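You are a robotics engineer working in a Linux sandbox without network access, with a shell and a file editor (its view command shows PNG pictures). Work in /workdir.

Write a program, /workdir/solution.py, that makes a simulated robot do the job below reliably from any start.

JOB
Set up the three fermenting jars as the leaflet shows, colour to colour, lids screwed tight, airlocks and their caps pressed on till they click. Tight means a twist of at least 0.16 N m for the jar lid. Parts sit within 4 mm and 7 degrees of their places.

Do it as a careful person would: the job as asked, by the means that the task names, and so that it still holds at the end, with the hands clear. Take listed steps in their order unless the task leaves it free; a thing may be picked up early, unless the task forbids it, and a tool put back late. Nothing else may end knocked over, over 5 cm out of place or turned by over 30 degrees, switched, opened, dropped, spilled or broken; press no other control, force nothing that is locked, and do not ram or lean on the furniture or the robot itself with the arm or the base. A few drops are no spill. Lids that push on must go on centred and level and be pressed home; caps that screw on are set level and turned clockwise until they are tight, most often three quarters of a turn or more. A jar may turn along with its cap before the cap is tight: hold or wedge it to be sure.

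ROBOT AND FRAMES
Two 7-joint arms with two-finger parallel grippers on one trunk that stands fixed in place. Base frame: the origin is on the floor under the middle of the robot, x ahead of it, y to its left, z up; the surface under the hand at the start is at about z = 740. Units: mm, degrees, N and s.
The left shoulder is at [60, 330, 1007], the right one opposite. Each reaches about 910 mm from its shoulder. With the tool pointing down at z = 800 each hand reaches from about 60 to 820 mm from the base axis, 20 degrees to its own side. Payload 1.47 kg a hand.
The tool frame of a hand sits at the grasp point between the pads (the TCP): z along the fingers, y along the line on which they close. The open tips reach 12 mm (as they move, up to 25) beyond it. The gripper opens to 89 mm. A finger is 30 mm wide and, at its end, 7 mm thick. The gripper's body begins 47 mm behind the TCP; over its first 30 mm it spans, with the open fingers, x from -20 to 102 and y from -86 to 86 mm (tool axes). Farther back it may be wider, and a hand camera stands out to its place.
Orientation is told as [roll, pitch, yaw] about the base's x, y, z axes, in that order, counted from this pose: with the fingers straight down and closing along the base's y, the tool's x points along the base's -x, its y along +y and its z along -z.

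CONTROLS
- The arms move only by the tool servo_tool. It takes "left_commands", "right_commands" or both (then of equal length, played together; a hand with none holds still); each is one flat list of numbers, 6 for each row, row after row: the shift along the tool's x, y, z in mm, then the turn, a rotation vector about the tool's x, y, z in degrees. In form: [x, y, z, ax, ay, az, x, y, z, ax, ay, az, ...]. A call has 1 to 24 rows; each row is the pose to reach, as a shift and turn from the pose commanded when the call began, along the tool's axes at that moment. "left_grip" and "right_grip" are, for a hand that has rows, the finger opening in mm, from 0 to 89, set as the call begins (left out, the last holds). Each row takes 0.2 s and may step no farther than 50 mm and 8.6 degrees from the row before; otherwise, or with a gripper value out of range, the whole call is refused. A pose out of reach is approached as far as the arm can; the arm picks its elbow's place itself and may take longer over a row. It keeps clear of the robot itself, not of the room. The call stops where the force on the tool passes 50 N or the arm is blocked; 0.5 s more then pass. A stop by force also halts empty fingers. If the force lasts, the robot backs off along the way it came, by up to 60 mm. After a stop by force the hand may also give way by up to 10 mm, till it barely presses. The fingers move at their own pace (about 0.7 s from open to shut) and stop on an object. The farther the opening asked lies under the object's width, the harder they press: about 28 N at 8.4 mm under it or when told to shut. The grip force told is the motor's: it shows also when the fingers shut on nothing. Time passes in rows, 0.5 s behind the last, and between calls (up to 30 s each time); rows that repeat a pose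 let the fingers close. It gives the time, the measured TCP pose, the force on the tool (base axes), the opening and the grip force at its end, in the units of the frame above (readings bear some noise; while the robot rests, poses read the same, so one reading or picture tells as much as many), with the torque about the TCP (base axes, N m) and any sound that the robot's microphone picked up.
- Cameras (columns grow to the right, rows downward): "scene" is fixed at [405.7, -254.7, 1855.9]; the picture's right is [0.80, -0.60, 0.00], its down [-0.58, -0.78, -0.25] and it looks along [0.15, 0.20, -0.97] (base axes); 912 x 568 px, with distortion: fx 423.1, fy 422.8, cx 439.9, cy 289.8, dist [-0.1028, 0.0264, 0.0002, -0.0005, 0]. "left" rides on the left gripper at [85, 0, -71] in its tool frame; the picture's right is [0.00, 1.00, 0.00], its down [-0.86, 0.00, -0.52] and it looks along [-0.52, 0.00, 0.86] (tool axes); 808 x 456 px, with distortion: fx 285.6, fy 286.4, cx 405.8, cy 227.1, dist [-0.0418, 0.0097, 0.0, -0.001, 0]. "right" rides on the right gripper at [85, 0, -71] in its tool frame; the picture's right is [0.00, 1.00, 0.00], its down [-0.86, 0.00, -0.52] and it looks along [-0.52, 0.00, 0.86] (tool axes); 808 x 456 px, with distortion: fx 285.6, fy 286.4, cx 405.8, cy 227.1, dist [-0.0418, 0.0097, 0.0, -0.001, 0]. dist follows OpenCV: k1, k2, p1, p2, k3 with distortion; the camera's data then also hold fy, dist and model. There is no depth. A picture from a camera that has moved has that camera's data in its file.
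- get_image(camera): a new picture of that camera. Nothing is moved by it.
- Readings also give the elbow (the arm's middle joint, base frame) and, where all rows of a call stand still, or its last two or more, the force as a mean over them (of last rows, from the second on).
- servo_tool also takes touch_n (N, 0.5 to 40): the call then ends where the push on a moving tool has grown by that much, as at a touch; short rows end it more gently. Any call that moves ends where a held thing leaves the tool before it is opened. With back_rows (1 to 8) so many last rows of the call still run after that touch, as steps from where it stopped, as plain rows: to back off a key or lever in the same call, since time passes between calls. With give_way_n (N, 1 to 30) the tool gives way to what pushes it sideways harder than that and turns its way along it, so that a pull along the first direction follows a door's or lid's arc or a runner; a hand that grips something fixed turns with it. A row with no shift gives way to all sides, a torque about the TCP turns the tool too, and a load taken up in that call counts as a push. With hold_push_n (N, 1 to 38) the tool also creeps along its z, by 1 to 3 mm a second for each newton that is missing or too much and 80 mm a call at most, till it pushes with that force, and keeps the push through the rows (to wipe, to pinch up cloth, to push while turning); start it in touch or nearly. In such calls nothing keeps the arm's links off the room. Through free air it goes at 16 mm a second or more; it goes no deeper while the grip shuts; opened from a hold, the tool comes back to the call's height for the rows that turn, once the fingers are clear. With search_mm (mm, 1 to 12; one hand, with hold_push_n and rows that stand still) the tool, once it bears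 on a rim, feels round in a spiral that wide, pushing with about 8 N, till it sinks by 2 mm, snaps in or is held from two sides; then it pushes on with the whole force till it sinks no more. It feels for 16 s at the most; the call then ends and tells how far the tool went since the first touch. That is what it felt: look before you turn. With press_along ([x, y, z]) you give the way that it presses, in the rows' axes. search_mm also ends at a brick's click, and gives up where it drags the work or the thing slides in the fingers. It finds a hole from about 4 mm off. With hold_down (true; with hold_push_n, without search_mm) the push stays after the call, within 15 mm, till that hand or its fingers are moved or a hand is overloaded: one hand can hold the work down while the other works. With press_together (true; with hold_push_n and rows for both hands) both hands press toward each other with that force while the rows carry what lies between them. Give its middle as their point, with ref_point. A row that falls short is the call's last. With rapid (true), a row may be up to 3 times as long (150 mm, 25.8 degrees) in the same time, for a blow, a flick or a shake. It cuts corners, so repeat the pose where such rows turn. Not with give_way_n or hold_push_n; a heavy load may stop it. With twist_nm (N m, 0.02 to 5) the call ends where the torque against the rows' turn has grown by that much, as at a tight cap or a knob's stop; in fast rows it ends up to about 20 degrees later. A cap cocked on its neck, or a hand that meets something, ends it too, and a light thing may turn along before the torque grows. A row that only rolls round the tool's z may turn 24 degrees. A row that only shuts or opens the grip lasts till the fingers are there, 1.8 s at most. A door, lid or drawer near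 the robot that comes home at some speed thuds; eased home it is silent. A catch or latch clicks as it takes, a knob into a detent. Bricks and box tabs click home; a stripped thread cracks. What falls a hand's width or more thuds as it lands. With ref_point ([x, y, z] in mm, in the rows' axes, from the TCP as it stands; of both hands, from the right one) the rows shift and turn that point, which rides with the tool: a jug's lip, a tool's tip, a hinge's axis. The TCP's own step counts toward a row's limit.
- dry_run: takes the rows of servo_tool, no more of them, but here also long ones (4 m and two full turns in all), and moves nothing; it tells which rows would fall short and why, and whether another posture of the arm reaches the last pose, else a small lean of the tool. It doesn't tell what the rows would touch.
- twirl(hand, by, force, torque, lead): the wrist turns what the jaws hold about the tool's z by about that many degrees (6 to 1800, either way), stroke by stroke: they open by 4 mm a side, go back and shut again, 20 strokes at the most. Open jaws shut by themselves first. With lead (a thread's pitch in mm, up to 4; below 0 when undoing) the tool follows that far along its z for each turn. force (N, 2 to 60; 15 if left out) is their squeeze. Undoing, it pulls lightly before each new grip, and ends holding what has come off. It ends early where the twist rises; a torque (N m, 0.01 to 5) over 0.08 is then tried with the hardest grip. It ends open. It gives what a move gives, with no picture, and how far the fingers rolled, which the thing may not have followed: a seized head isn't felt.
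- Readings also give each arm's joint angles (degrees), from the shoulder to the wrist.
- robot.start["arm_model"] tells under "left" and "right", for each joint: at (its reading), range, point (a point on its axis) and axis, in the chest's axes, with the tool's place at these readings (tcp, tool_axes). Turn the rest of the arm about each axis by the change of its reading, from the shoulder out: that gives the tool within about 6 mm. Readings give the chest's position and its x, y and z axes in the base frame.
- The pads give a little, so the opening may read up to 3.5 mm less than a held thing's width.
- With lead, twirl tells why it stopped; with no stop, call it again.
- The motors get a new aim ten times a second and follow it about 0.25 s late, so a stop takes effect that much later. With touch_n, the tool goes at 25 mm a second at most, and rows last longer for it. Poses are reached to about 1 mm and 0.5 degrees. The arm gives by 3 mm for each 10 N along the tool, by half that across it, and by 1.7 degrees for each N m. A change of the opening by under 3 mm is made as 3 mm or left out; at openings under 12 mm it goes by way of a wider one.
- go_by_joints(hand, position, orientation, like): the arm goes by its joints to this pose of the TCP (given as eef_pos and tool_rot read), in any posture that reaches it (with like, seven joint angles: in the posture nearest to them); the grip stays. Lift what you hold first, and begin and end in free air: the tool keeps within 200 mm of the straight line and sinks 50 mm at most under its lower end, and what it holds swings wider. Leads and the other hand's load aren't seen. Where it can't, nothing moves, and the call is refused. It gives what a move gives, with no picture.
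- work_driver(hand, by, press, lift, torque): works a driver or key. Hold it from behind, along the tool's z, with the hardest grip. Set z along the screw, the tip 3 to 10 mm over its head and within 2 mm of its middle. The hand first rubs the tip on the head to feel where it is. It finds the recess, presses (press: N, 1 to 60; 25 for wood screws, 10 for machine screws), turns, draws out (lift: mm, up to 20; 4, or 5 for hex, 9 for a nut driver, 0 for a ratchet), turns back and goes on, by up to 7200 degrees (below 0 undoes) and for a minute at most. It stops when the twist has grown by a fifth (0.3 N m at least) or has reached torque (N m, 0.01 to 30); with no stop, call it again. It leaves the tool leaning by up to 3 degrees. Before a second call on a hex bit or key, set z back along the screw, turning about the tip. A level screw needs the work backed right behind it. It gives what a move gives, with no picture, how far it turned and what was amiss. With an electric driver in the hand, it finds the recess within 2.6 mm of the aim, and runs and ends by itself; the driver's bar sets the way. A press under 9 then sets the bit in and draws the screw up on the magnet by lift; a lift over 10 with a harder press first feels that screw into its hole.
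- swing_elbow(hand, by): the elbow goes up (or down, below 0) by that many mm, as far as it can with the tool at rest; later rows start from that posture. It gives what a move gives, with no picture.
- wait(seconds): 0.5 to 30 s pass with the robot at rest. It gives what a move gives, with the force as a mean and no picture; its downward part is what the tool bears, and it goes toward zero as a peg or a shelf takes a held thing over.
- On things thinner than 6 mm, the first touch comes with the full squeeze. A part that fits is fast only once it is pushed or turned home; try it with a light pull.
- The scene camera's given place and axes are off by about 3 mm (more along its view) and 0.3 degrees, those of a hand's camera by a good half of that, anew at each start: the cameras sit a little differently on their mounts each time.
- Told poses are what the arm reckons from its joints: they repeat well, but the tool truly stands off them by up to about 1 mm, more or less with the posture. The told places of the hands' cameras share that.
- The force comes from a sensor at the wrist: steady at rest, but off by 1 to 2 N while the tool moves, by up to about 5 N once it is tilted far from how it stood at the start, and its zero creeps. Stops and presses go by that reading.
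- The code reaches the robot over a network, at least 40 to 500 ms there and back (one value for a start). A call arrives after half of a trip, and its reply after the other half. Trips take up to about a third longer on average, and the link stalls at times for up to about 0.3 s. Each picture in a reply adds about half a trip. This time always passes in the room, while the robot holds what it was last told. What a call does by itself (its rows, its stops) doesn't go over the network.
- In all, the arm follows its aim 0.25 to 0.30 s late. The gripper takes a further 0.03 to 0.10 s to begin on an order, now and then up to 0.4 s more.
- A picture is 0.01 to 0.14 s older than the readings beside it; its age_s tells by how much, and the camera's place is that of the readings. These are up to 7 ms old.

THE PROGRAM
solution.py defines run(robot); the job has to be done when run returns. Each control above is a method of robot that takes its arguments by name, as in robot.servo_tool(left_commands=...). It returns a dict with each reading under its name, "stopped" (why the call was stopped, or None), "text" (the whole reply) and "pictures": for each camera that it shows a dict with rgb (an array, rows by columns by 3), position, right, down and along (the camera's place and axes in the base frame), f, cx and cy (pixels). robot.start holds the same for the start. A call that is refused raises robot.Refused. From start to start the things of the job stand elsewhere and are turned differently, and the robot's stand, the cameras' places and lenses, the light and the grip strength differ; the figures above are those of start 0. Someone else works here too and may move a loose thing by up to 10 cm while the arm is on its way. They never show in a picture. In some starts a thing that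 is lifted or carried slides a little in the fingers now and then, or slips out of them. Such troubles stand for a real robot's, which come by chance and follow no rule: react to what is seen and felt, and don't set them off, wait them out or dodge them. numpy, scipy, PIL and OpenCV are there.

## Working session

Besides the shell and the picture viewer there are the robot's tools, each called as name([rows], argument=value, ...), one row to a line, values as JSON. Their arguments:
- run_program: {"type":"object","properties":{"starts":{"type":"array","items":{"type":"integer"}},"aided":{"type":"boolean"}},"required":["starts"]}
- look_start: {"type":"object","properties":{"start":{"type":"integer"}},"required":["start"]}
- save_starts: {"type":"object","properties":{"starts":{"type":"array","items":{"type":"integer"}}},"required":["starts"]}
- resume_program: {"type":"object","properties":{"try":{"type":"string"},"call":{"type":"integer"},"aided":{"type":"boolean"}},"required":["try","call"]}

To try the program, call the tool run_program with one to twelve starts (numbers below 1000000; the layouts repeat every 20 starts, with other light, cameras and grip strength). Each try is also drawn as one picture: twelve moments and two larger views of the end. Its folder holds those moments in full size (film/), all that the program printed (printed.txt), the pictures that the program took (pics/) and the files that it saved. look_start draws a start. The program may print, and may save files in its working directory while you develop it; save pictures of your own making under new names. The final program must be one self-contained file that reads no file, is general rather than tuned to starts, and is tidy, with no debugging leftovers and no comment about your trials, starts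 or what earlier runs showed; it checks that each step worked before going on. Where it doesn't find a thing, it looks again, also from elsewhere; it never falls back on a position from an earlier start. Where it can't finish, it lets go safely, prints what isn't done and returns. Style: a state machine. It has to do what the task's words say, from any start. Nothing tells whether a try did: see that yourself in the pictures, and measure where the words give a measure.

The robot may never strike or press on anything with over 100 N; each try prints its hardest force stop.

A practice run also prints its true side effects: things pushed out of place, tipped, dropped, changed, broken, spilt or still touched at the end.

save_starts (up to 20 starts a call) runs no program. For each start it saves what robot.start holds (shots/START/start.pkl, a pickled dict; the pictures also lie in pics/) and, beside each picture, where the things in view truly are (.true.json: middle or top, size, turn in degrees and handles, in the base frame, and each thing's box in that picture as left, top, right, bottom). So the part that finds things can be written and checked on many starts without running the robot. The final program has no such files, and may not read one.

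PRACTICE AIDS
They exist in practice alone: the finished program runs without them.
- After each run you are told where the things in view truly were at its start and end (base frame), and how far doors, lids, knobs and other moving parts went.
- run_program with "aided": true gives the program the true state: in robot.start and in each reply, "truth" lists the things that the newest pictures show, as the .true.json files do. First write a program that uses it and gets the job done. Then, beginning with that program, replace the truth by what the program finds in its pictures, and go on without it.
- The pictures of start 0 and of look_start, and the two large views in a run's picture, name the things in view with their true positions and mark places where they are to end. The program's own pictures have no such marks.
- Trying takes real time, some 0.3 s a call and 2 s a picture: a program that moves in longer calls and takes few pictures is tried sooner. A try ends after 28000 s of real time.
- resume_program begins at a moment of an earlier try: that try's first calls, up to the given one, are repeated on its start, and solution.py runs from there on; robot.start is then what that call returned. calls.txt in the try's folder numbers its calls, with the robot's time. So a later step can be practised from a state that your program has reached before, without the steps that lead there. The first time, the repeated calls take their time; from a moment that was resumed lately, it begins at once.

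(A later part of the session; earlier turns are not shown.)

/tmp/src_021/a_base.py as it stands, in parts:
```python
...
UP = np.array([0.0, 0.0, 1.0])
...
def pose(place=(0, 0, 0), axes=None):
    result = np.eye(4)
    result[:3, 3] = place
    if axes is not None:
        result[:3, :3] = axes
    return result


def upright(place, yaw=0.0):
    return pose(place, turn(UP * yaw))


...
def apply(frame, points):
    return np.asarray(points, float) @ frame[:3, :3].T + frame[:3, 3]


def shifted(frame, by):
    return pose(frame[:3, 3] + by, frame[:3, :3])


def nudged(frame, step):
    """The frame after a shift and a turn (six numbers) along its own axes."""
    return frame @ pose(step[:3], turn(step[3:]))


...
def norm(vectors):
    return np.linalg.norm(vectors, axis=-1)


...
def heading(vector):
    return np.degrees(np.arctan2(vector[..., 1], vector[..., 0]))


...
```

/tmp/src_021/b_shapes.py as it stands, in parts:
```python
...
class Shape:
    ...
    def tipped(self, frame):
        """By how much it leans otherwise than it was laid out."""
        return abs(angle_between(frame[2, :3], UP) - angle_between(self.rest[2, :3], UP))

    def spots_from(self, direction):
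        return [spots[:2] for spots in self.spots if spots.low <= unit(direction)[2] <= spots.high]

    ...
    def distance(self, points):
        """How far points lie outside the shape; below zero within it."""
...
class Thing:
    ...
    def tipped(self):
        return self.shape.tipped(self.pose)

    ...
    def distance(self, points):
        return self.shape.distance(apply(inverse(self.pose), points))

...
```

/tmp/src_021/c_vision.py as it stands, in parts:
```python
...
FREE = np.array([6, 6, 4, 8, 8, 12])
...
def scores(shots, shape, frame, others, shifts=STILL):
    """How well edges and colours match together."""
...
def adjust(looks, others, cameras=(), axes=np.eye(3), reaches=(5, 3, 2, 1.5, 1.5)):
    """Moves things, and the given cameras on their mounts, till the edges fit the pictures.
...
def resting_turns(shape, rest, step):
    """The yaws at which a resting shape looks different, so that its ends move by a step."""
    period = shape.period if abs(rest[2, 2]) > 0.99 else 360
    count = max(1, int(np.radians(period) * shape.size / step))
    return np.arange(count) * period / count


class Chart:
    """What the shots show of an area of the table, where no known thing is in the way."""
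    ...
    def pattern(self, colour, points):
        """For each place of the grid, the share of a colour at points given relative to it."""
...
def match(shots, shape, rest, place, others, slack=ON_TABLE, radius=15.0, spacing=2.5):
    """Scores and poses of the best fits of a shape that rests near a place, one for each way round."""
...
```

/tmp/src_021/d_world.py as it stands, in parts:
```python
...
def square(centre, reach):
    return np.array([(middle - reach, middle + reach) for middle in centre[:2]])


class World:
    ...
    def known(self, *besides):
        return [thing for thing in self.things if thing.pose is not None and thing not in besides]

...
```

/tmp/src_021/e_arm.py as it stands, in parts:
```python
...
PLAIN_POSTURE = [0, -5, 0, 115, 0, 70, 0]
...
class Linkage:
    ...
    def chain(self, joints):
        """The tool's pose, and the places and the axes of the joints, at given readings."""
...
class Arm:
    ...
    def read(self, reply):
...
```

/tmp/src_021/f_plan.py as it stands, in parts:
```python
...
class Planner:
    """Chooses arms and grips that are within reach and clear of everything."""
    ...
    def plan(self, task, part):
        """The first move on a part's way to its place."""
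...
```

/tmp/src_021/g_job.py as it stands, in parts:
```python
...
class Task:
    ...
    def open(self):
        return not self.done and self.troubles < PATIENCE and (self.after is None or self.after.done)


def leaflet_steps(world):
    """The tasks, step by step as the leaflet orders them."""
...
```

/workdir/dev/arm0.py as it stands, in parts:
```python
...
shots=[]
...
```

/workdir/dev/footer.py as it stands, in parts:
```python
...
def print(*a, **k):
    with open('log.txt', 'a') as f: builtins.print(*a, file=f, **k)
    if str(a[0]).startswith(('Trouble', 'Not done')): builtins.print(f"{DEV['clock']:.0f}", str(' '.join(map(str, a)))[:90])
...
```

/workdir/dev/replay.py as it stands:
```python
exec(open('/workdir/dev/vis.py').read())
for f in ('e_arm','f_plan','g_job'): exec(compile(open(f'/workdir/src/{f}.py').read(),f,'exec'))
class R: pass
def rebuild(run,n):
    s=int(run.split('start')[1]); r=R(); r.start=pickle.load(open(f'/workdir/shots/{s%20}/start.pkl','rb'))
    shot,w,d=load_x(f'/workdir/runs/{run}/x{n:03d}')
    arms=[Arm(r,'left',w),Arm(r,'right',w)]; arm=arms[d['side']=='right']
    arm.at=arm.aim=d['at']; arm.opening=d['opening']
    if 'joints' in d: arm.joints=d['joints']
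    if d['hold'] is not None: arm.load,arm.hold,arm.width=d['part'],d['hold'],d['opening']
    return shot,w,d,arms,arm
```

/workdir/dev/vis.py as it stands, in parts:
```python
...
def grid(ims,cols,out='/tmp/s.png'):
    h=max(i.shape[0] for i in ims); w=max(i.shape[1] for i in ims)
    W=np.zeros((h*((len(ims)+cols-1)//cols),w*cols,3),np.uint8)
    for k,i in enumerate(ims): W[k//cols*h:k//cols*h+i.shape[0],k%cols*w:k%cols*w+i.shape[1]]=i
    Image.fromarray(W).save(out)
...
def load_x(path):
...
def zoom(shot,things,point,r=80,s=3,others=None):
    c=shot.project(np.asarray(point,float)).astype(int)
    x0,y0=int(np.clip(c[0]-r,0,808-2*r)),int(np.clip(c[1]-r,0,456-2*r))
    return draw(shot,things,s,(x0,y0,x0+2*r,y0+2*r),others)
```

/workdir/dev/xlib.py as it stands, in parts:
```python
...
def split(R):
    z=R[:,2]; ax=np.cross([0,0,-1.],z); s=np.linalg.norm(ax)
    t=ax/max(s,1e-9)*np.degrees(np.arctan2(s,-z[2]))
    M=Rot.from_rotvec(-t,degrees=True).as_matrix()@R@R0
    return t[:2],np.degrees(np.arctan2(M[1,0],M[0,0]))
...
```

View /tmp/s.png

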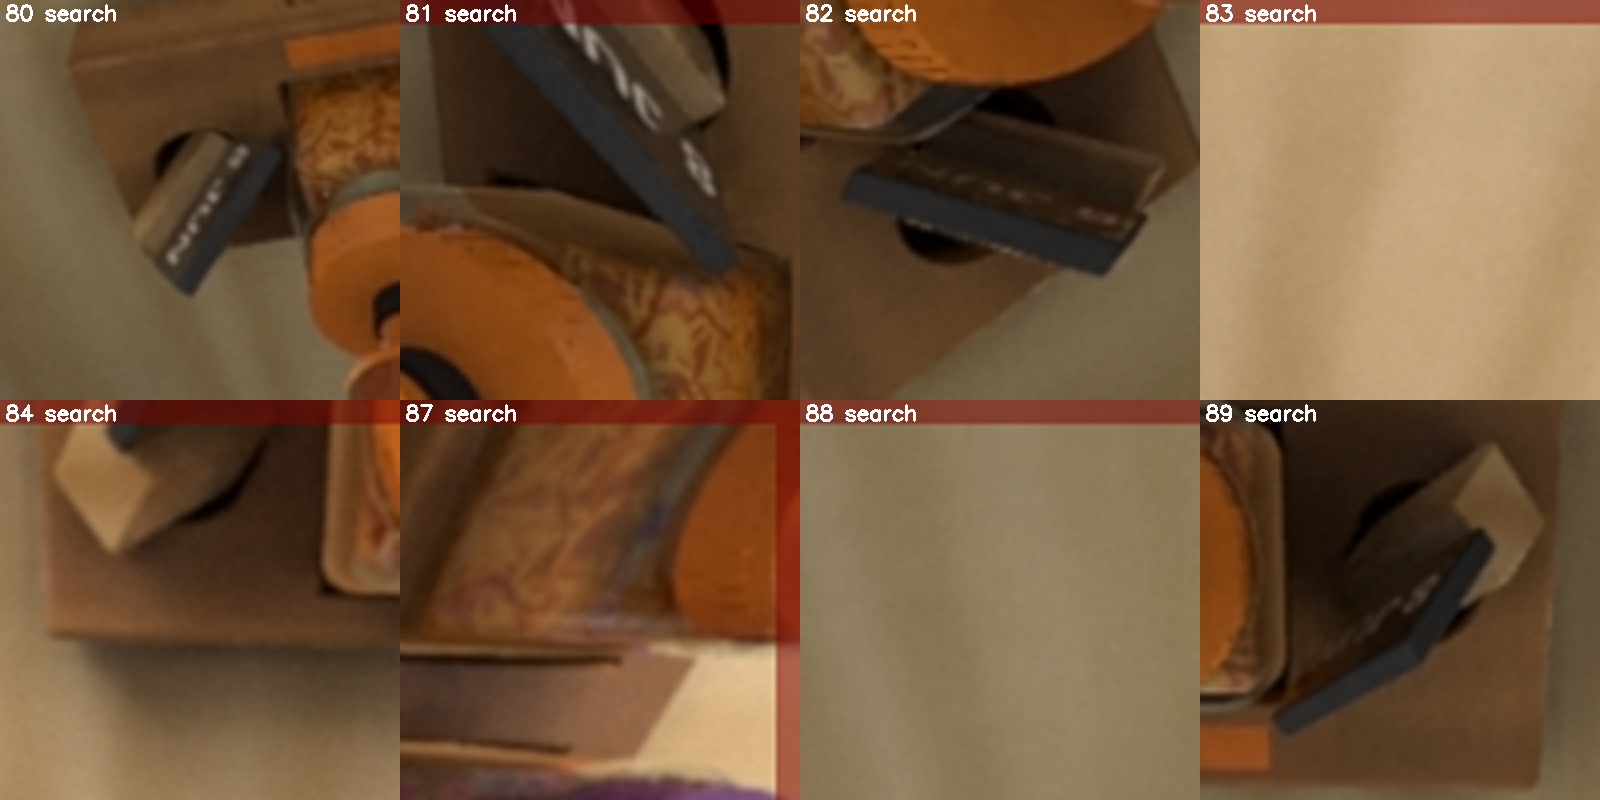

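```bash
cd /workdir; export OMP_NUM_THREADS=1; cat > /tmp/k1.py <<'E'
exec(open('/workdir/dev/replay.py').read())
ns=[int(a) for a in sys.argv[1:]]
L=[load_x(f'/workdir/runs/021_start49/x{n:03d}') for n in ns]; shots=[l[0] for l in L]; w=L[0][1]; part=w.slate; part.pose=None; shape=part.shape
others=w.known()
t0=time.time()
chart=Chart(shots,square(w.stand.middle,200),w.known(w.stand,w.rack))
res=[]
def seeds(chart,shape,rest,count):
    peaks=0.0
    for yaw in resting_turns(shape,rest,10):
        frame=upright(0,yaw)
        shares=[chart.pattern(c,apply(frame@rest,p))+0.02 for c,p in shape.spots_from(rest[2,:3])]
        peaks=np.maximum(peaks,np.prod(shares,0)**(1/len(shares)))
    peaks[w.stand.distance(chart.grid+5*UP)>10]=0
    found=[]
    while len(found)<count and peaks.max()>0.1:
        found.append(chart.grid[np.unravel_index(peaks.argmax(),peaks.shape)]); peaks[norm(chart.grid-found[-1])<16]=0
    return found
for slant in (shape.rest,*shape.falls,*shape.slants):
  for h in (18,29.5):
    rest=shifted(slant,UP*h)
    for place in seeds(chart,shape,rest,2):
        for sc,fr in match(shots,shape,rest,place,others,FREE): res.append((sc,fr))
res.sort(key=lambda r:-r[0]); print(len(res),time.time()-t0)
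ims=[]
for sc,fr in res[:8]: print(round(sc,2),apply(fr,shape.middle).round(),round(shape.tipped(fr)),round(heading(fr[:3,0])))
for sc,fr in res[:3]:
    part.pose=fr
    for s in shots[:4]: ims.append(zoom(s,[part],(601,-29,792),50,3,w.known()))
grid(ims,len(shots[:4]))
E
python3 /tmp/k1.py 80 81 82 89
```

```text
260 54.95842242240906
0.34 [601. -34. 791.] 36 -149
0.3 [597. -21. 794.] 53 29
0.3 [598. -30. 789.] 67 -144
0.3 [598. -30. 795.] 72 -144
0.29 [598. -30. 796.] 71 -144
0.28 [600. -29. 795.] 40 -137
0.28 [602. -30. 792.] 51 -138
0.27 [598. -32. 788.] 68 -139
```

View /tmp/s.png

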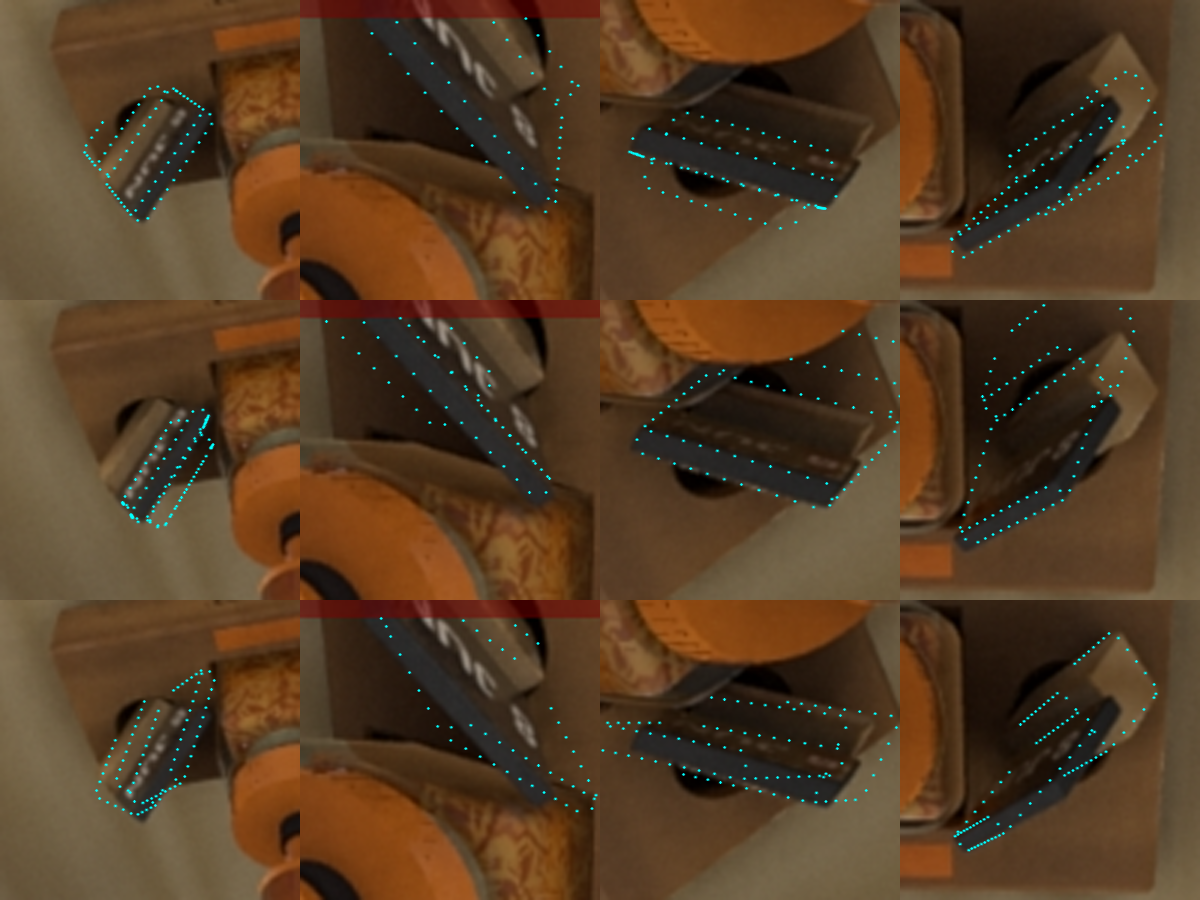

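```bash
cd /workdir; export OMP_NUM_THREADS=1; cat > /tmp/k2.py <<'E'
exec(open('/tmp/k1.py').read().split("ims=[]")[0])
def tumble(shots,shape,frame,others):
    trial=Thing('t',shape); best=(0,frame)
    shifts=np.array(list(itertools.product(range(-9,10,3),repeat=3)),float)
    for angle in (90,45,22,11):
        fits=[best]
        for axis in np.r_[np.eye(3),-np.eye(3),np.zeros((1,3))]:
            about=best[1]@pose(shape.middle)
            f=nudged(about,np.r_[0,0,0,axis*angle])@pose(-shape.middle)
            trial.pose=shifted(f,shifts[scores(shots,shape,f,others,shifts).argmax()])
            adjust([(trial,shots,FREE)],others)
            fits.append((scores(shots,shape,trial.pose,others)[0],trial.pose))
        best=max(fits,key=lambda f:f[0])
    return best
t0=time.time(); out=[tumble(shots,shape,fr,others) for sc,fr in res[:6]]; print(time.time()-t0)
for sc,fr in out: print(round(sc,2),apply(fr,shape.middle).round(),round(shape.tipped(fr)),round(heading(fr[:3,0])))
out.sort(key=lambda r:-r[0]); ims=[]
for sc,fr in out[:2]:
    part.pose=fr
    for s in shots[:4]: ims.append(zoom(s,[part],(601,-29,792),50,3,w.known()))
grid(ims,len(shots[:4]))
shot,w2,d,arms,arm=rebuild('021_start49',82); pl=Planner(w,arms)
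for a in arms: a.world=w; a.joints=np.array(PLAIN_POSTURE,float); a.at=a.aim=a.linkage.chain(a.joints)[0]
part.pose=out[0][1]; c=pl.plan(leaflet_steps(w)[6][0],part); print(c and (c.arm.side,c.cost,c.width,[f[:3,2].round(2) for f in c.frames],c.spot))
E
python3 /tmp/k2.py 80 81 82 89
```

```text
260 56.613702058792114
14.567377805709839
0.4 [601. -29. 792.] 44 -150
0.36 [599. -27. 792.] 44 30
0.4 [601. -29. 792.] 42 -148
0.4 [601. -29. 792.] 43 -150
0.4 [601. -29. 792.] 43 -148
0.36 [599. -27. 793.] 44 -148
None
```

View /tmp/s.png

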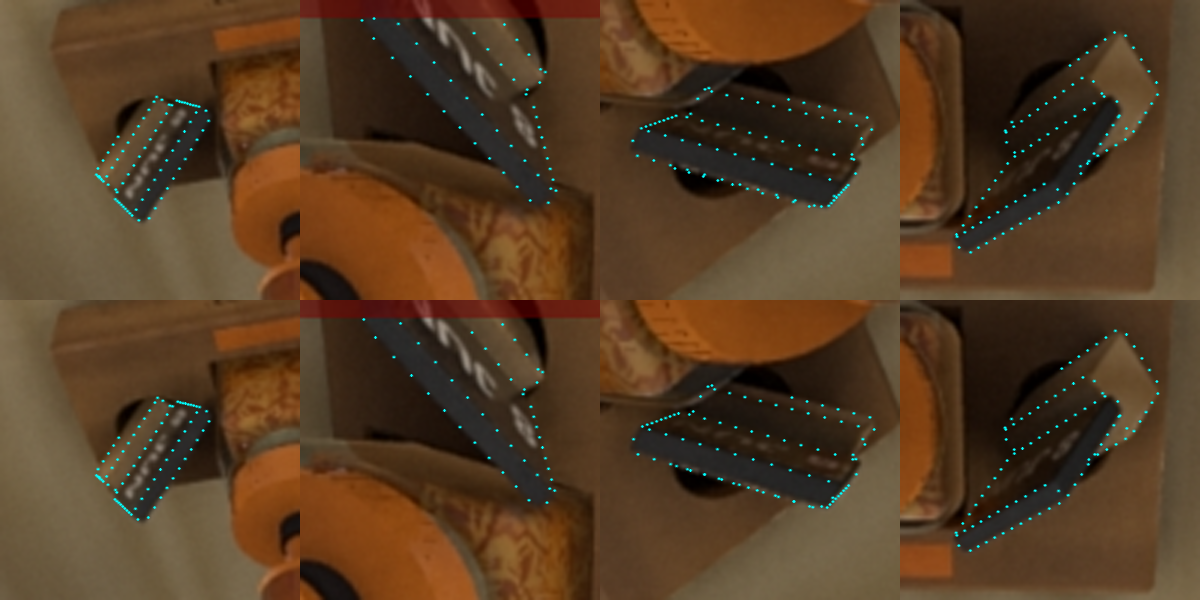

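```bash
cd /workdir && wc -l src/* && cat src/d_world*
```

```text
  117 src/a_base.py
  265 src/b_shapes.py
  405 src/c_vision.py
  224 src/d_world.py
  377 src/e_arm.py
  254 src/f_plan.py
  471 src/g_job.py
 2113 total


# ---------------------------------------------------------------- what is where

FOUND = 0.2     # the least score of a thing that is there
SHARP = 0.45    # the edge score that tells so even where glare hides its colour
MOVED_BY = 130.0
NEARLY_STILL = np.array([2, 2, 0.01, 0.01, 0.01, 1])
IN_POCKET = np.array([0.5, 0.5, 0.3, 0.01, 0.01, 2])
IN_PLACE = np.array([1, 1, 0.5, 1, 1, 2])


def square(centre, reach):
    return np.array([(middle - reach, middle + reach) for middle in centre[:2]])


class World:
    """The things of the job, as far as they have been found."""

    def __init__(self):
        self.leaflet, self.rack = Thing("leaflet", LEAFLET), Thing("rack", RACK)
        self.stand = Thing("stand", STAND)
        self.jars = [Thing(FILLINGS[c] + " jar", jar_shape(c)) for c in COLOURS]
        self.weights = [Thing("weight", WEIGHT) for _ in COLOURS]
        self.lids = [Thing(c + " lid", lid_shape(c)) for c in COLOURS]
        self.cups = [Thing(c + " airlock", cup_shape(c)) for c in COLOURS]
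        self.bells = [Thing("bell", BELL) for _ in COLOURS]
        self.caps = [Thing(c + " cap", cap_shape(c)) for c in COLOURS]
        self.slate, self.tamper = Thing("slate", SLATE), Thing("tamper", TAMPER)
        self.parts = [*self.jars, *self.weights, *self.lids, *self.cups, *self.bells, *self.caps,
                      self.slate, self.tamper]
        self.things = [self.leaflet, self.stand, self.rack, *self.parts]
        self.on_stand = []
        self.table = np.array([(150.0, 1150.0), (-900.0, 900.0)])

    def known(self, *besides):
        return [thing for thing in self.things if thing.pose is not None and thing not in besides]

    def loose(self, *besides):
        return self.known(self.leaflet, self.stand, self.rack, *self.on_stand, *besides)

    def missing(self):
        return [thing for thing in (self.stand, *self.parts) if thing.pose is None]

    def seek_leaflet(self, shots):
        """Finds the leaning sheet as a gap in the table's colour, and then by its edges."""
        sheet = apply(LEAFLET.rest, [(x, 0, z) for x in np.linspace(-195, 195, 7) for z in (15, 50, 150)])
        before = [(x, -20, 0) for x in np.linspace(-200, 200, 9)]
        beside = [(x, 0, 0) for x in (-260, -235, 235, 260)]
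        places = table_grid(*(self.table - [(0, 100), (-180, 180)]), 15).reshape(-1, 3)

        def table_at(points, yaw):
            return share_at(shots, "table", places[:, None] + apply(upright(0, yaw), points)).mean(1)

        yaws = np.arange(-120, -59, 6)
        shares = np.array([(1 - table_at(sheet, yaw)) ** 3 * table_at(before, yaw)
                           * (0.3 + table_at(beside, yaw)) for yaw in yaws])
        offers = []
        for _ in range(3):
            yaw_index, place_index = np.unravel_index(shares.argmax(), shares.shape)
            place, yaw = places[place_index], yaws[yaw_index]
            shares[:, norm(places - place) < 50] = 0
            for reach in (32, 12):
                shifts = table_grid(*square((0, 0), reach), reach / 8, 0).reshape(-1, 3)
                turns = yaw + np.linspace(-1, 1, 9) * reach / 4
                table = np.array([edge_scores(shots, LEAFLET, upright(place, angle) @ LEAFLET.rest, [], shifts)
                                  for angle in turns])
                yaw_index, shift_index = np.unravel_index(table.argmax(), table.shape)
                place, yaw = place + shifts[shift_index], turns[yaw_index]
            offers.append((table.max(), upright(place, yaw) @ LEAFLET.rest))
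        score, frame = max(offers, key=lambda offer: offer[0])
        if score > 1.5 * FOUND:
            self.leaflet.pose = frame

    def seek(self, things, shots, area=None, spare=3, fallen=False, rest=None):
        """Gives those things that have no place the best free ones that the shots show.

        They are sought as they were laid out, or in a given rest, or however they may have fallen.
        """
        things = [thing for thing in things if thing.pose is None]
        if not things:
            return
        limits = self.table + (-40 * fallen, 40 * fallen)
        chart = Chart(shots, limits if area is None else area.clip(*limits.T[..., None]), self.known())
        offers = []
        for shape, count in Counter(thing.shape for thing in things).items():
            stances = [shape.rest if rest is None else rest, *(shape.falls if fallen else ())]
            fits = [fit for stance in stances for place in chart.seeds(shape, stance, count + spare)
                    for fit in match(shots, shape, stance, place, self.known())]
            fits += self.propped_fits(shape, chart) if fallen else []
            for score, frame in (fit for fit in fits if fit[0] > FOUND):
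                rank = score * (chart.bare_around(shape, frame) ** 2 if fallen else 1)
                offers += [(rank * thing.trust(frame), score, frame, thing)
                           for thing in things if thing.shape is shape]
        for _, score, frame, thing in sorted(offers, key=lambda offer: -offer[0]):
            if thing.pose is None and self.is_free(thing.shape, frame):
                thing.pose, thing.score = frame, score

    def propped_fits(self, shape, chart):
        """Scores and poses of a shape where it may lean on another thing."""
        others = self.known()
        for slant in shape.slants:
            for place in chart.seeds(shape, slant, 2):
                if any(other.distance(place + 10 * UP) < shape.size for other in others):
                    for score, frame in match(chart.shots, shape, slant, place, others, FREE):
                        points = apply(frame, shape.points)
                        if self.clearance(points[None])[0] < 12 and points[:, 2].min() > TABLE - 3:
                            yield 0.75 * score, frame

    def seek_all(self, shots):
        if self.leaflet.pose is None:
            self.seek_leaflet(shots)
        self.seek([self.stand], shots)
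        for spare in (2, 5, 9):
            self.seek([self.rack, *self.parts], shots, spare=spare)

    def is_free(self, shape, frame):
        points = apply(frame, np.vstack([(shape.points + shape.middle) / 2, shape.middle]))
        return all(other.distance(points).min() > 0 for other in self.known())

    def calibrate(self, shots):
        """Fits the things near a camera and its place on its mount together."""
        looks = [(thing, [shot for shot in shots if norm(thing.middle - shot.place) < 420], ON_TABLE)
                 for thing in self.known(self.leaflet, *self.on_stand)]
        adjust(looks, self.known(), [shots[0].camera], reaches=(3, 3, 2, 2, 1.5, 1.5))
        for shot in shots:
            shot.recalibrate()

    def measure(self, thing, shots, slack=ON_TABLE, axes=np.eye(3)):
        """Fits a thing anew where it is thought to be. Tells whether it is there."""
        before, others = thing.pose, self.known(thing)
        adjust([(thing, shots, slack)], others, axes=axes)
        thing.score = scores(shots, thing.shape, thing.pose, others)[0]
        found = thing.score > FOUND or edge_scores(shots, thing.shape, thing.pose, others)[0] > SHARP
        if not found:
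            thing.pose = before
        elif thing is self.stand:
            self.carry_along(before)
        return found

    def carry_along(self, before):
        """Moves the parts on the stand as the stand has moved from an earlier pose."""
        for part in self.on_stand:
            part.pose = self.stand.pose @ inverse(before) @ part.pose

    def follow(self, thing, shots):
        """Finds a loose thing where it was or where it has been moved. Tells whether it did."""
        if self.measure(thing, shots):
            return True
        before = thing.pose
        rest = thing.shape.resting(before[:3, :3]) if thing.fallen else None
        area = square(thing.middle, MOVED_BY + thing.shape.size)
        riders = self.on_stand if thing is self.stand else []
        poses = [rider.pose for rider in riders]
        for unknown in (thing, *riders):
            unknown.pose = None
        self.seek([thing], shots, area, rest=rest)
        found = thing.pose is not None
        if not found:
            thing.pose = before
        for rider, frame in zip(riders, poses):
            rider.pose = thing.pose @ inverse(before) @ frame
        return found

    def locate(self, support, shots):
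        """Measures the stand, and a part on it. Tells whether one of them is where it was."""
        found, height = self.measure(self.stand, shots, NEARLY_STILL), support.pose[2, 3]
        if support is not self.stand and self.measure(support, shots, IN_POCKET):
            found, support.pose[2, 3] = True, height
        return found

    def sits(self, part, shots, *besides):
        """Whether the shots show a part on the stand where it should be, and upright."""
        self.measure(self.stand, shots, NEARLY_STILL)
        trial, others = Thing("trial", part.shape), self.known(part, *besides)
        trial.pose = part.pose
        adjust([(trial, shots, IN_PLACE)], others)
        part.score = scores(shots, part.shape, trial.pose, others)[0]
        return (part.score > 0.75 * FOUND and norm(trial.middle - part.middle) < 3
                and angle_between(trial.pose[:3, 2], UP) < 4)

    def shows_well(self, shot, thing):
        return worth(shot, thing.shape, thing.pose, self.known(thing)) > 0.5 / 330 ** 2

    def refresh(self, shot, *besides):
        """Keeps track of the loose things that a picture shows well."""
        for thing in self.known(self.leaflet, *self.on_stand, *besides):
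            if self.shows_well(shot, thing):
                self.follow(thing, [shot])

    def review(self, shots, area):
        """Forgets the loose parts that no longer show, and seeks the missing ones, fallen or not."""
        for part in self.loose():
            good = [shot for shot in shots if self.shows_well(shot, part)]
            if len(good) > 1 and not self.measure(part, good):
                part.pose = None
        self.seek(self.missing(), shots, area, spare=6, fallen=True)

    def clearance(self, points, *besides):
        """How far each set of points stays from the things, up to 30 mm."""
        flat = points.reshape(-1, 3)
        distances = np.full(len(flat), 30.0)
        for thing in self.known(*besides):
            extent = apply(thing.pose, thing.shape.points)
            near = np.flatnonzero(flat[:, 2] < extent[:, 2].max() + 30)
            for axis in (0, 1):
                near = near[abs(flat[near, axis] - thing.middle[axis]) < thing.shape.size + 30]
            margin = 12 if thing is self.leaflet else 0
            distances[near] = np.minimum(distances[near], thing.distance(flat[near]) - margin)
        return distances.reshape(points.shape[:-1]).min(-1)

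    def roof(self, points, *besides):
        """The height at which points pass over everything, even if it has been moved a little."""
        roof = np.full(len(points), TABLE + 30)
        for thing in self.known(self.leaflet, *besides):
            top = apply(thing.pose, thing.shape.points)[:, 2].max()
            near = norm(points[:, :2] - thing.middle[:2]) < thing.shape.size + 80
            roof[near] = roof[near].clip(top + 14)
        if self.leaflet.pose is not None:
            ground = upright(self.leaflet.pose[:3, 3], heading(self.leaflet.pose[:3, 0]))
            x, y, _ = apply(inverse(ground), points).T
            slope = np.where(abs(x) < 245, TABLE + ((y + 25) * np.tan(np.radians(60))).clip(0, 290), 0)
            roof = np.maximum(roof, slope)
        return roof
```

```bash
cd /workdir && cat src/g_job*
```

```text
# ---------------------------------------------------------------- the job

SURVEY = ((680, 380, 90), (620, 100, 90), (600, 70, 270), (680, 390, 270), (450, 290, 180))
TIGHT = 0.24
LEAST_TURN = 180.0
PRESSES = 3
PATIENCE = 16


@dataclass(eq=False)
class Task:
    """One of some like parts is to go to a place on a support, after an earlier task."""

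    parts: list
    support: Thing
    offset: tuple
    fitting: Fitting
    after: object = None
    part: Thing = None
    placed: bool = False
    done: bool = False
    turned: float = 0.0
    vain_presses: int = 0
    misses: int = 0
    doubts: int = 0
    searches: int = 0
    troubles: int = 0

    @property
    def goal(self):
        return self.support.pose @ pose(self.offset)

    @property
    def open(self):
        return not self.done and self.troubles < PATIENCE and (self.after is None or self.after.done)


def leaflet_steps(world):
    """The tasks, step by step as the leaflet orders them."""
    columns = []
    for colour, jar, lid, cup, cap in zip(COLOURS, world.jars, world.lids, world.cups, world.caps):
        column = [Task([jar], world.stand, (POCKETS[colour], 0, 12), JAR_FITTING),
                  Task(world.weights, jar, (0, 0, 47.5), WEIGHT_FITTING),
                  Task([lid], jar, (0, 0, 64), LID_FITTING),
                  Task([cup], lid, (0, 0, 13.2), CUP_FITTING),
                  Task(world.bells, cup, (0, 0, 33.5), BELL_FITTING),
                  Task([cap], cup, (0, 0, 63), CAP_FITTING)]
        for earlier, later in zip(column, column[1:]):
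            later.after = earlier
        columns.append(column)
    return [*zip(*columns), [Task([world.slate], world.stand, (SLOT, 0, 12), SLATE_FITTING)],
            [Task([world.tamper], world.stand, (HOLE, 0, 12), TAMPER_FITTING)]]


class Job:
    """The state machine. Each state does one thing, checks it and returns the next state."""

    def __init__(self, robot):
        self.robot, self.world = robot, World()
        self.arms = [Arm(robot, side, self.world) for side in ("left", "right")]
        self.planner = Planner(self.world, self.arms)
        self.steps = leaflet_steps(self.world)
        self.tasks = list(itertools.chain(*self.steps))
        self.arm, self.task = self.arms[0], None
        self.choice = self.spot = self.last_seen = None
        self.righting = self.suspect = self.reviewed = self.inspected = False
        self.surveys = 0

    def run(self):
        state = self.survey
        while state:
            try:
                state = state()
            except (Trouble, self.robot.Refused) as trouble:
                print("Trouble:", trouble)
                state = self.after_trouble(state)

    def after_trouble(self, state):
        if state == self.finish:
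            return self.report
        if self.task is None:
            return self.survey if self.surveys < 4 else self.finish
        self.task.troubles += 1
        return self.recover if self.task.troubles < PATIENCE + 3 else self.finish

    def use(self, arm):
        """Gives an arm the table to itself."""
        for other in self.arms:
            if other is not arm:
                other.park()
        if arm.crooked and not arm.load:
            arm.straighten()
        self.arm = arm
        return arm

    def scan(self):
        """Pictures of the whole table, from other places each time."""
        shift, shots = 45 * towards(140 * self.surveys) * (self.surveys > 0) + (0, -30, 0), []
        self.surveys += 1
        for arm in self.arms:
            self.use(arm).set_grip(89)
            shots += [arm.view(shift * (0.5, 1, 0) + (x, y * arm.sign, 1000), yaw * arm.sign)
                      for x, y, yaw in SURVEY]
        return shots

    def find_stand(self, support):
        """Measures the stand and a part on it anew, from three sides."""
        shots = self.arm.views_around(self.world.stand.middle, 240)
        self.world.follow(self.world.stand, shots)
        self.world.locate(support, shots)

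    def locate(self, support, shot):
        if not self.world.locate(support, [shot]) and self.task.doubts < 2:
            self.task.doubts += 1
            self.find_stand(support)
            raise Trouble("the stand is not where it was")

    def adopt(self, choice, part):
        self.choice, self.spot, self.task.part, self.task.misses = choice, choice.spot, part, 0
        self.righting, self.suspect, self.reviewed = part.fallen, False, False

    def note_placed(self, frame):
        task = self.task
        task.part.pose, task.placed, task.turned = frame, True, 0.0
        self.world.on_stand.append(task.part)

    def lose(self, part):
        self.last_seen, part.pose = part.middle, None

    def refute(self, part):
        part.refuted.append(part.pose)
        self.lose(part)

    # States that find things.

    def survey(self):
        world = self.world
        for arm in self.arms:
            arm.straighten()
        shots = self.scan()
        world.table = Chart(shots, world.table, []).table_area()
        world.seek_all(shots)
        if world.stand.pose is None:
            raise Trouble("the stand is not to be seen")
        for arm in self.arms[::-1]:
            shots += self.use(arm).views_around(world.stand.middle, 160)
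            world.calibrate([shot for shot in shots if shot.camera is arm.camera])
        world.seek_all(shots)
        for part in world.known(world.leaflet, world.stand):
            others = world.known(part)
            snap(part, best_shots(shots, part.shape, part.pose, others, 2), others)
        return self.choose

    def search(self):
        """Looks for a missing part near its last place, all over the table, and where it belongs."""
        world, task, place, self.last_seen = self.world, self.task, self.last_seen, None
        if place is not None:
            arm = min(self.arms, key=lambda arm: norm(place - arm.linkage.shoulder))
            self.use(arm).set_grip(89)
            shots, area = arm.views_around(place, 220), square(place, 300)
        elif task.searches < 2:
            task.searches += 1
            shots, area = self.scan(), None
        elif task.searches == 2 and task.part and task.part.pose is None:
            task.searches += 1
            self.note_placed(task.goal)
            return self.verify
        else:
            task.troubles = PATIENCE
            return self.choose
        world.review(shots, area)
        self.reviewed = True
        return self.choose

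    # States that bring a part to its place.

    def choose(self):
        """Takes up the next task. Within a step the far pockets come first."""
        if self.last_seen is not None:
            return self.search
        for step in self.steps:
            tasks = [task for task in step if task.open]
            if tasks:
                self.task = min(tasks, key=lambda task: (task.troubles // 4, -task.goal[0, 3]))
                return self.verify if self.task.placed else self.plan
        return self.finish if self.inspected else self.inspect

    def plan(self):
        task, world = self.task, self.world
        parts = [part for part in task.parts if part.pose is not None and part not in world.on_stand]
        if not parts:
            return self.search
        task.searches = 0
        self.use(self.arm)
        plans = [(self.planner.plan(task, part), part) for part in parts]
        plans = [plan for plan in plans if plan[0]]
        if not plans:
            task.part = parts[task.troubles % len(parts)]
            if self.reviewed:
                return self.make_way
            self.lose(task.part)
            return self.choose
        self.adopt(*min(plans, key=lambda plan: plan[0].cost + 10 * plan[1].fallen))
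        return self.approach

    def make_way(self):
        """Sets aside a loose part that keeps the hands from the task."""
        task, self.reviewed = self.task, False
        other = self.planner.blocker(task, task.part)
        fitting = next((errand.fitting for errand in self.tasks if other in errand.parts), None)
        choice = other and self.planner.set_aside(other, fitting)
        if choice:
            task.troubles += 1
            self.task = Task([other], self.world.stand, (0, 0, 0), fitting, done=True)
            self.adopt(choice, other)
            return self.approach
        if np.isinf(self.planner.leaving(task, task.part, task.fitting.grips).costs).all():
            raise Trouble(f"no hand gets at the place for the {task.part.name}")
        return self.drag

    def drag(self):
        """Draws a part that no grip can take away from what is next to it."""
        part = self.task.part
        choice, shift = self.planner.drag(part)
        if choice is None:
            raise Trouble(f"no hand gets at the {part.name}")
        arm, frame = self.use(choice.arm), choice.frames[0]
        arm.go(shifted(frame, UP * 20), choice.width)
        self.lose(part)
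        if arm.lower(shifted(frame, -6 * UP), 3, step=2):
            arm.drag(shift)
        arm.rise(HOVER)
        self.task.troubles += 1
        return self.choose

    def approach(self):
        """Hovers over the part and looks whether it, and what lies around it, has been moved."""
        part, choice = self.task.part, self.choice
        arm, planned = self.use(choice.arm), choice.frames[0]
        arm.go(shifted(planned, UP * HOVER), choice.width + PLAY)
        shot = arm.look()
        if not self.world.follow(part, [shot]):
            self.refute(part)
            raise Trouble(f"the {part.name} is gone")
        self.world.refresh(shot, part)
        snap(part, [shot], self.world.known(part))
        frame = nearest_stance(part.shape, part.pose, planned @ inverse(choice.grip)) @ choice.grip
        if (norm(step_between(planned, frame)) > 9
                or self.planner.room([frame], choice.width + PLAY, [part])[0] < 1):
            raise Trouble(f"the {part.name}, or something beside it, has been moved")
        choice.frames[0] = frame
        return self.grasp

    def grasp(self):
        arm, part, frame = self.arm, self.task.part, self.choice.frames[0]
        arm.step_to(shifted(frame, UP * 40))
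        if arm.lower(frame, 5):
            if arm.at[2, 3] > frame[2, 3] + 2:
                self.refute(part)
                raise Trouble(f"something is in the way of taking the {part.name}")
            arm.rise(2)
        arm.take(part, self.choice.grip, self.choice.width)
        if arm.opening > arm.width + 1.5 and self.task.troubles < 3:
            arm.let_go()
            raise Trouble(f"the {part.name} sat askew in the fingers")
        return self.carry if self.spot is None else self.set_down

    def set_down(self):
        """Leaves the part on a free spot, from where a better grip can take it."""
        arm, part = self.arm, self.arm.load
        if self.spot is None:
            self.spot = self.planner.resting_place(arm)
        arm.go(shifted(self.spot @ inverse(arm.hold), UP * part.shape.size))
        shot = arm.look()
        slide = arm.check_load(shot)
        self.world.refresh(shot, part)
        if slide > 6 and self.task.open:
            self.spot = None
            raise Trouble(f"the {part.name} has slid in the fingers")
        frame = nearest_stance(part.shape, self.spot, part.pose) @ inverse(arm.hold)
        arm.step_to(shifted(frame, UP * part.shape.size))
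        if not arm.lower(shifted(frame, UP * 10), 4):
            arm.lower(shifted(frame, -6 * UP), 4, step=2)
        unsure = part.score < WELL_HELD or abs(arm.at[2, 3] - frame[2, 3]) > 3
        arm.let_go()
        part.pose, self.spot = frame @ arm.hold, None
        if self.suspect:
            self.refute(part)
        elif part.tipped > 10 or self.righting or unsure:
            part.refuted = [turned_about(part.pose, part.middle, 180)] if part.fallen else []
            self.task.troubles += 1
            self.lose(part)
        arm.rise(HOVER)
        return self.choose

    def carry(self):
        arm, task, fitting = self.arm, self.task, self.task.fitting
        choice = self.planner.choose(self.planner.leaving(task, task.part, arm.grips), only=arm)
        if choice is None or arm.width != fitting.grips.width:
            task.troubles += 1
            return self.set_down
        arm.go(shifted(choice.frames[0], UP * (fitting.entry - fitting.drop + 12)))
        return self.seat

    def seat(self):
        """Sees how part and place lie to each other, and lowers the part in by touch."""
        arm, task, part, fitting = self.arm, self.task, self.task.part, self.task.fitting
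        shot = arm.look()
        if arm.check_load(shot) > 8:
            raise Trouble(f"the {part.name} has slid in the fingers")
        self.locate(task.support, shot)
        aside = (0.75 + task.troubles / 30) * np.sqrt(task.misses) * towards(137.5 * task.misses)
        frame = shifted(nearest_stance(part.shape, task.goal, part.pose), aside) @ inverse(arm.hold)
        arm.step_to(shifted(frame, UP * (fitting.entry + 5)))
        arm.clicked = False
        touched = arm.lower(shifted(frame, UP * (fitting.drop or -4 - fitting.touch)), fitting.touch, step=2)
        if part.pose[2, 3] > task.goal[2, 3] + fitting.seated or not (touched or fitting.drop):
            task.misses += 1
            arm.rise(task.goal[2, 3] + fitting.entry + 12 - part.pose[2, 3])
            self.suspect = part.score < WELL_HELD or task.misses >= 8
            if task.misses % 4 and not self.suspect:
                return self.seat
            self.find_stand(task.support)
            raise Trouble(f"the {part.name} does not go in")
        if fitting.push:
            arm.press()
        elif fitting.drop and touched:
            arm.rise(1.5)
        return self.release

    def release(self):
        arm, task, part = self.arm, self.task, self.task.part
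        arm.let_go()
        height = part.pose[2, 3] - task.goal[2, 3] if task.fitting.screws else 0
        self.note_placed(nearest_stance(part.shape, task.goal, part.pose) @ pose(UP * height))
        task.done = arm.clicked and task.fitting.top > 0
        arm.rise(HOVER)
        if task.done:
            return self.choose
        return self.fasten if task.fitting.fastens else self.verify

    # States that make a part fast and check it.

    def fasten(self):
        return self.screw if self.task.fitting.screws else self.press

    def hover_over_part(self, ways, play):
        """Brings a hand over a part on the stand. Gives the pose at which it meets the part."""
        part, planner = self.task.part, self.planner
        choices = (planner.choose(planner.options(part, part.pose, way, play, 12), rather=self.arm)
                   for way in ways)
        choice = next(filter(None, choices), None)
        if choice is None:
            raise Trouble(f"no hand gets at the {part.name}")
        arm = self.use(choice.arm)
        arm.go(shifted(choice.frames[0], UP * 45), choice.width + play)
        self.locate(part, arm.look())
        return nearest_stance(part.shape, part.pose, choice.frames[0] @ inverse(choice.grip)) @ choice.grip

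    def screw(self):
        """Turns the lid till it is tight; one that is tight too soon is undone again."""
        task, lid = self.task, self.task.part
        frame = self.hover_over_part(LID_SCREWING, 9)
        arm = self.arm
        arm.step_to(shifted(frame, UP * 20))
        if arm.lower(frame, 5) and arm.at[2, 3] > frame[2, 3] + 2:
            raise Trouble(f"something is in the way of turning the {lid.name}")
        turned, tight = arm.twirl(720, TIGHT)
        task.turned += turned
        if tight and task.turned < LEAST_TURN:
            arm.twirl(-task.turned - 45, 2 * TIGHT)
            arm.set_grip(task.fitting.grips.width + 9)
            task.turned = 0.0
            raise Trouble(f"the {lid.name} jammed early")
        if not tight:
            raise Trouble(f"the {lid.name} is not tight yet")
        lid.pose[2, 3], task.done = task.goal[2, 3], True
        arm.rise(HOVER)
        return self.choose

    def press(self):
        """Feels whether the part sits level, and presses it home with the fingertips."""
        task, part = self.task, self.task.part
        opening = 24 if task.fitting.push else 16
        frame = self.hover_over_part([grips(opening, task.fitting.top, TILTS[:5], aside=15)], 0)
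        arm = self.arm
        arm.step_to(shifted(frame, UP * 13))
        arm.clicked = False
        touched = arm.lower(shifted(frame, -6 * UP), 5, step=2)
        proud = arm.at[2, 3] - frame[2, 3]
        if not arm.clicked and (proud > 5 or not touched):
            arm.rise(40)
            part.pose = shifted(part.pose, UP * max(proud / 2, 0))
            return self.take_back
        arm.press()
        task.vain_presses += not arm.clicked
        task.done = arm.clicked or task.vain_presses == PRESSES
        arm.rise(40)
        if not arm.clicked:
            raise Trouble(f"the {part.name} did not click")
        return self.choose

    def verify(self):
        """Looks whether the part sits in its place; if it seems not to, also from other sides."""
        arm, task, part, world = self.arm, self.task, self.task.part, self.world
        above = part.middle + UP * (part.shape.middle[2] + 70)
        around = [task.support] if task.fitting.drop else []
        if not (world.sits(part, [arm.view(above)], *around)
                or world.sits(part, arm.views_around(above, above[2] - TABLE), *around)):
            return self.take_back
        if task.fitting.fastens:
            return self.fasten
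        task.done = True
        return self.choose

    def take_back(self):
        """Counts a part as loose again, so that it is picked or sought anew."""
        task, part = self.task, self.task.part
        self.world.on_stand.remove(part)
        task.placed = False
        if not self.world.measure(part, [self.arm.look()], FREE):
            self.lose(part)
        raise Trouble(f"the {part.name} does not sit in its place")

    def inspect(self):
        """Looks over the stand once more, and takes up again what is not done or no longer sits."""
        self.inspected = True
        shots = self.arm.views_around(self.world.stand.middle, 260)
        for task in self.tasks:
            if task.done and task.part in (self.world.slate, self.world.tamper):
                task.done = self.world.sits(task.part, shots)
            task.troubles, task.searches = min(task.troubles, PATIENCE // 2), 0
        return self.choose

    # States that end a trouble, or the job.

    def recover(self):
        arm = self.arm
        arm.back_off()
        if arm.load and not arm.holds():
            self.lose(arm.load)
            arm.load = None
        if arm.load:
            if arm.crooked and self.task.troubles > 3:
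                arm.straighten()
            return self.carry if self.task.open and self.spot is None and not self.suspect else self.set_down
        if arm.at[2, 3] < TABLE + 220:
            arm.rise(HOVER - 12)
        return self.choose

    def finish(self):
        arm = self.arm
        if arm.load:
            arm.lower(shifted(arm.at, UP * (TABLE - arm.at[2, 3])), 4)
            arm.let_go()
        for arm in (arm, *self.arms):
            arm.park()
        return self.report

    def report(self):
        for task in self.tasks:
            if not task.done:
                print(f"Not done: the {task.parts[0].name} for the {task.support.name}.")
            elif task.vain_presses == PRESSES:
                print(f"Not done: the {task.part.name} is on, but was not heard to click.")


def run(robot):
    Job(robot).run()
```

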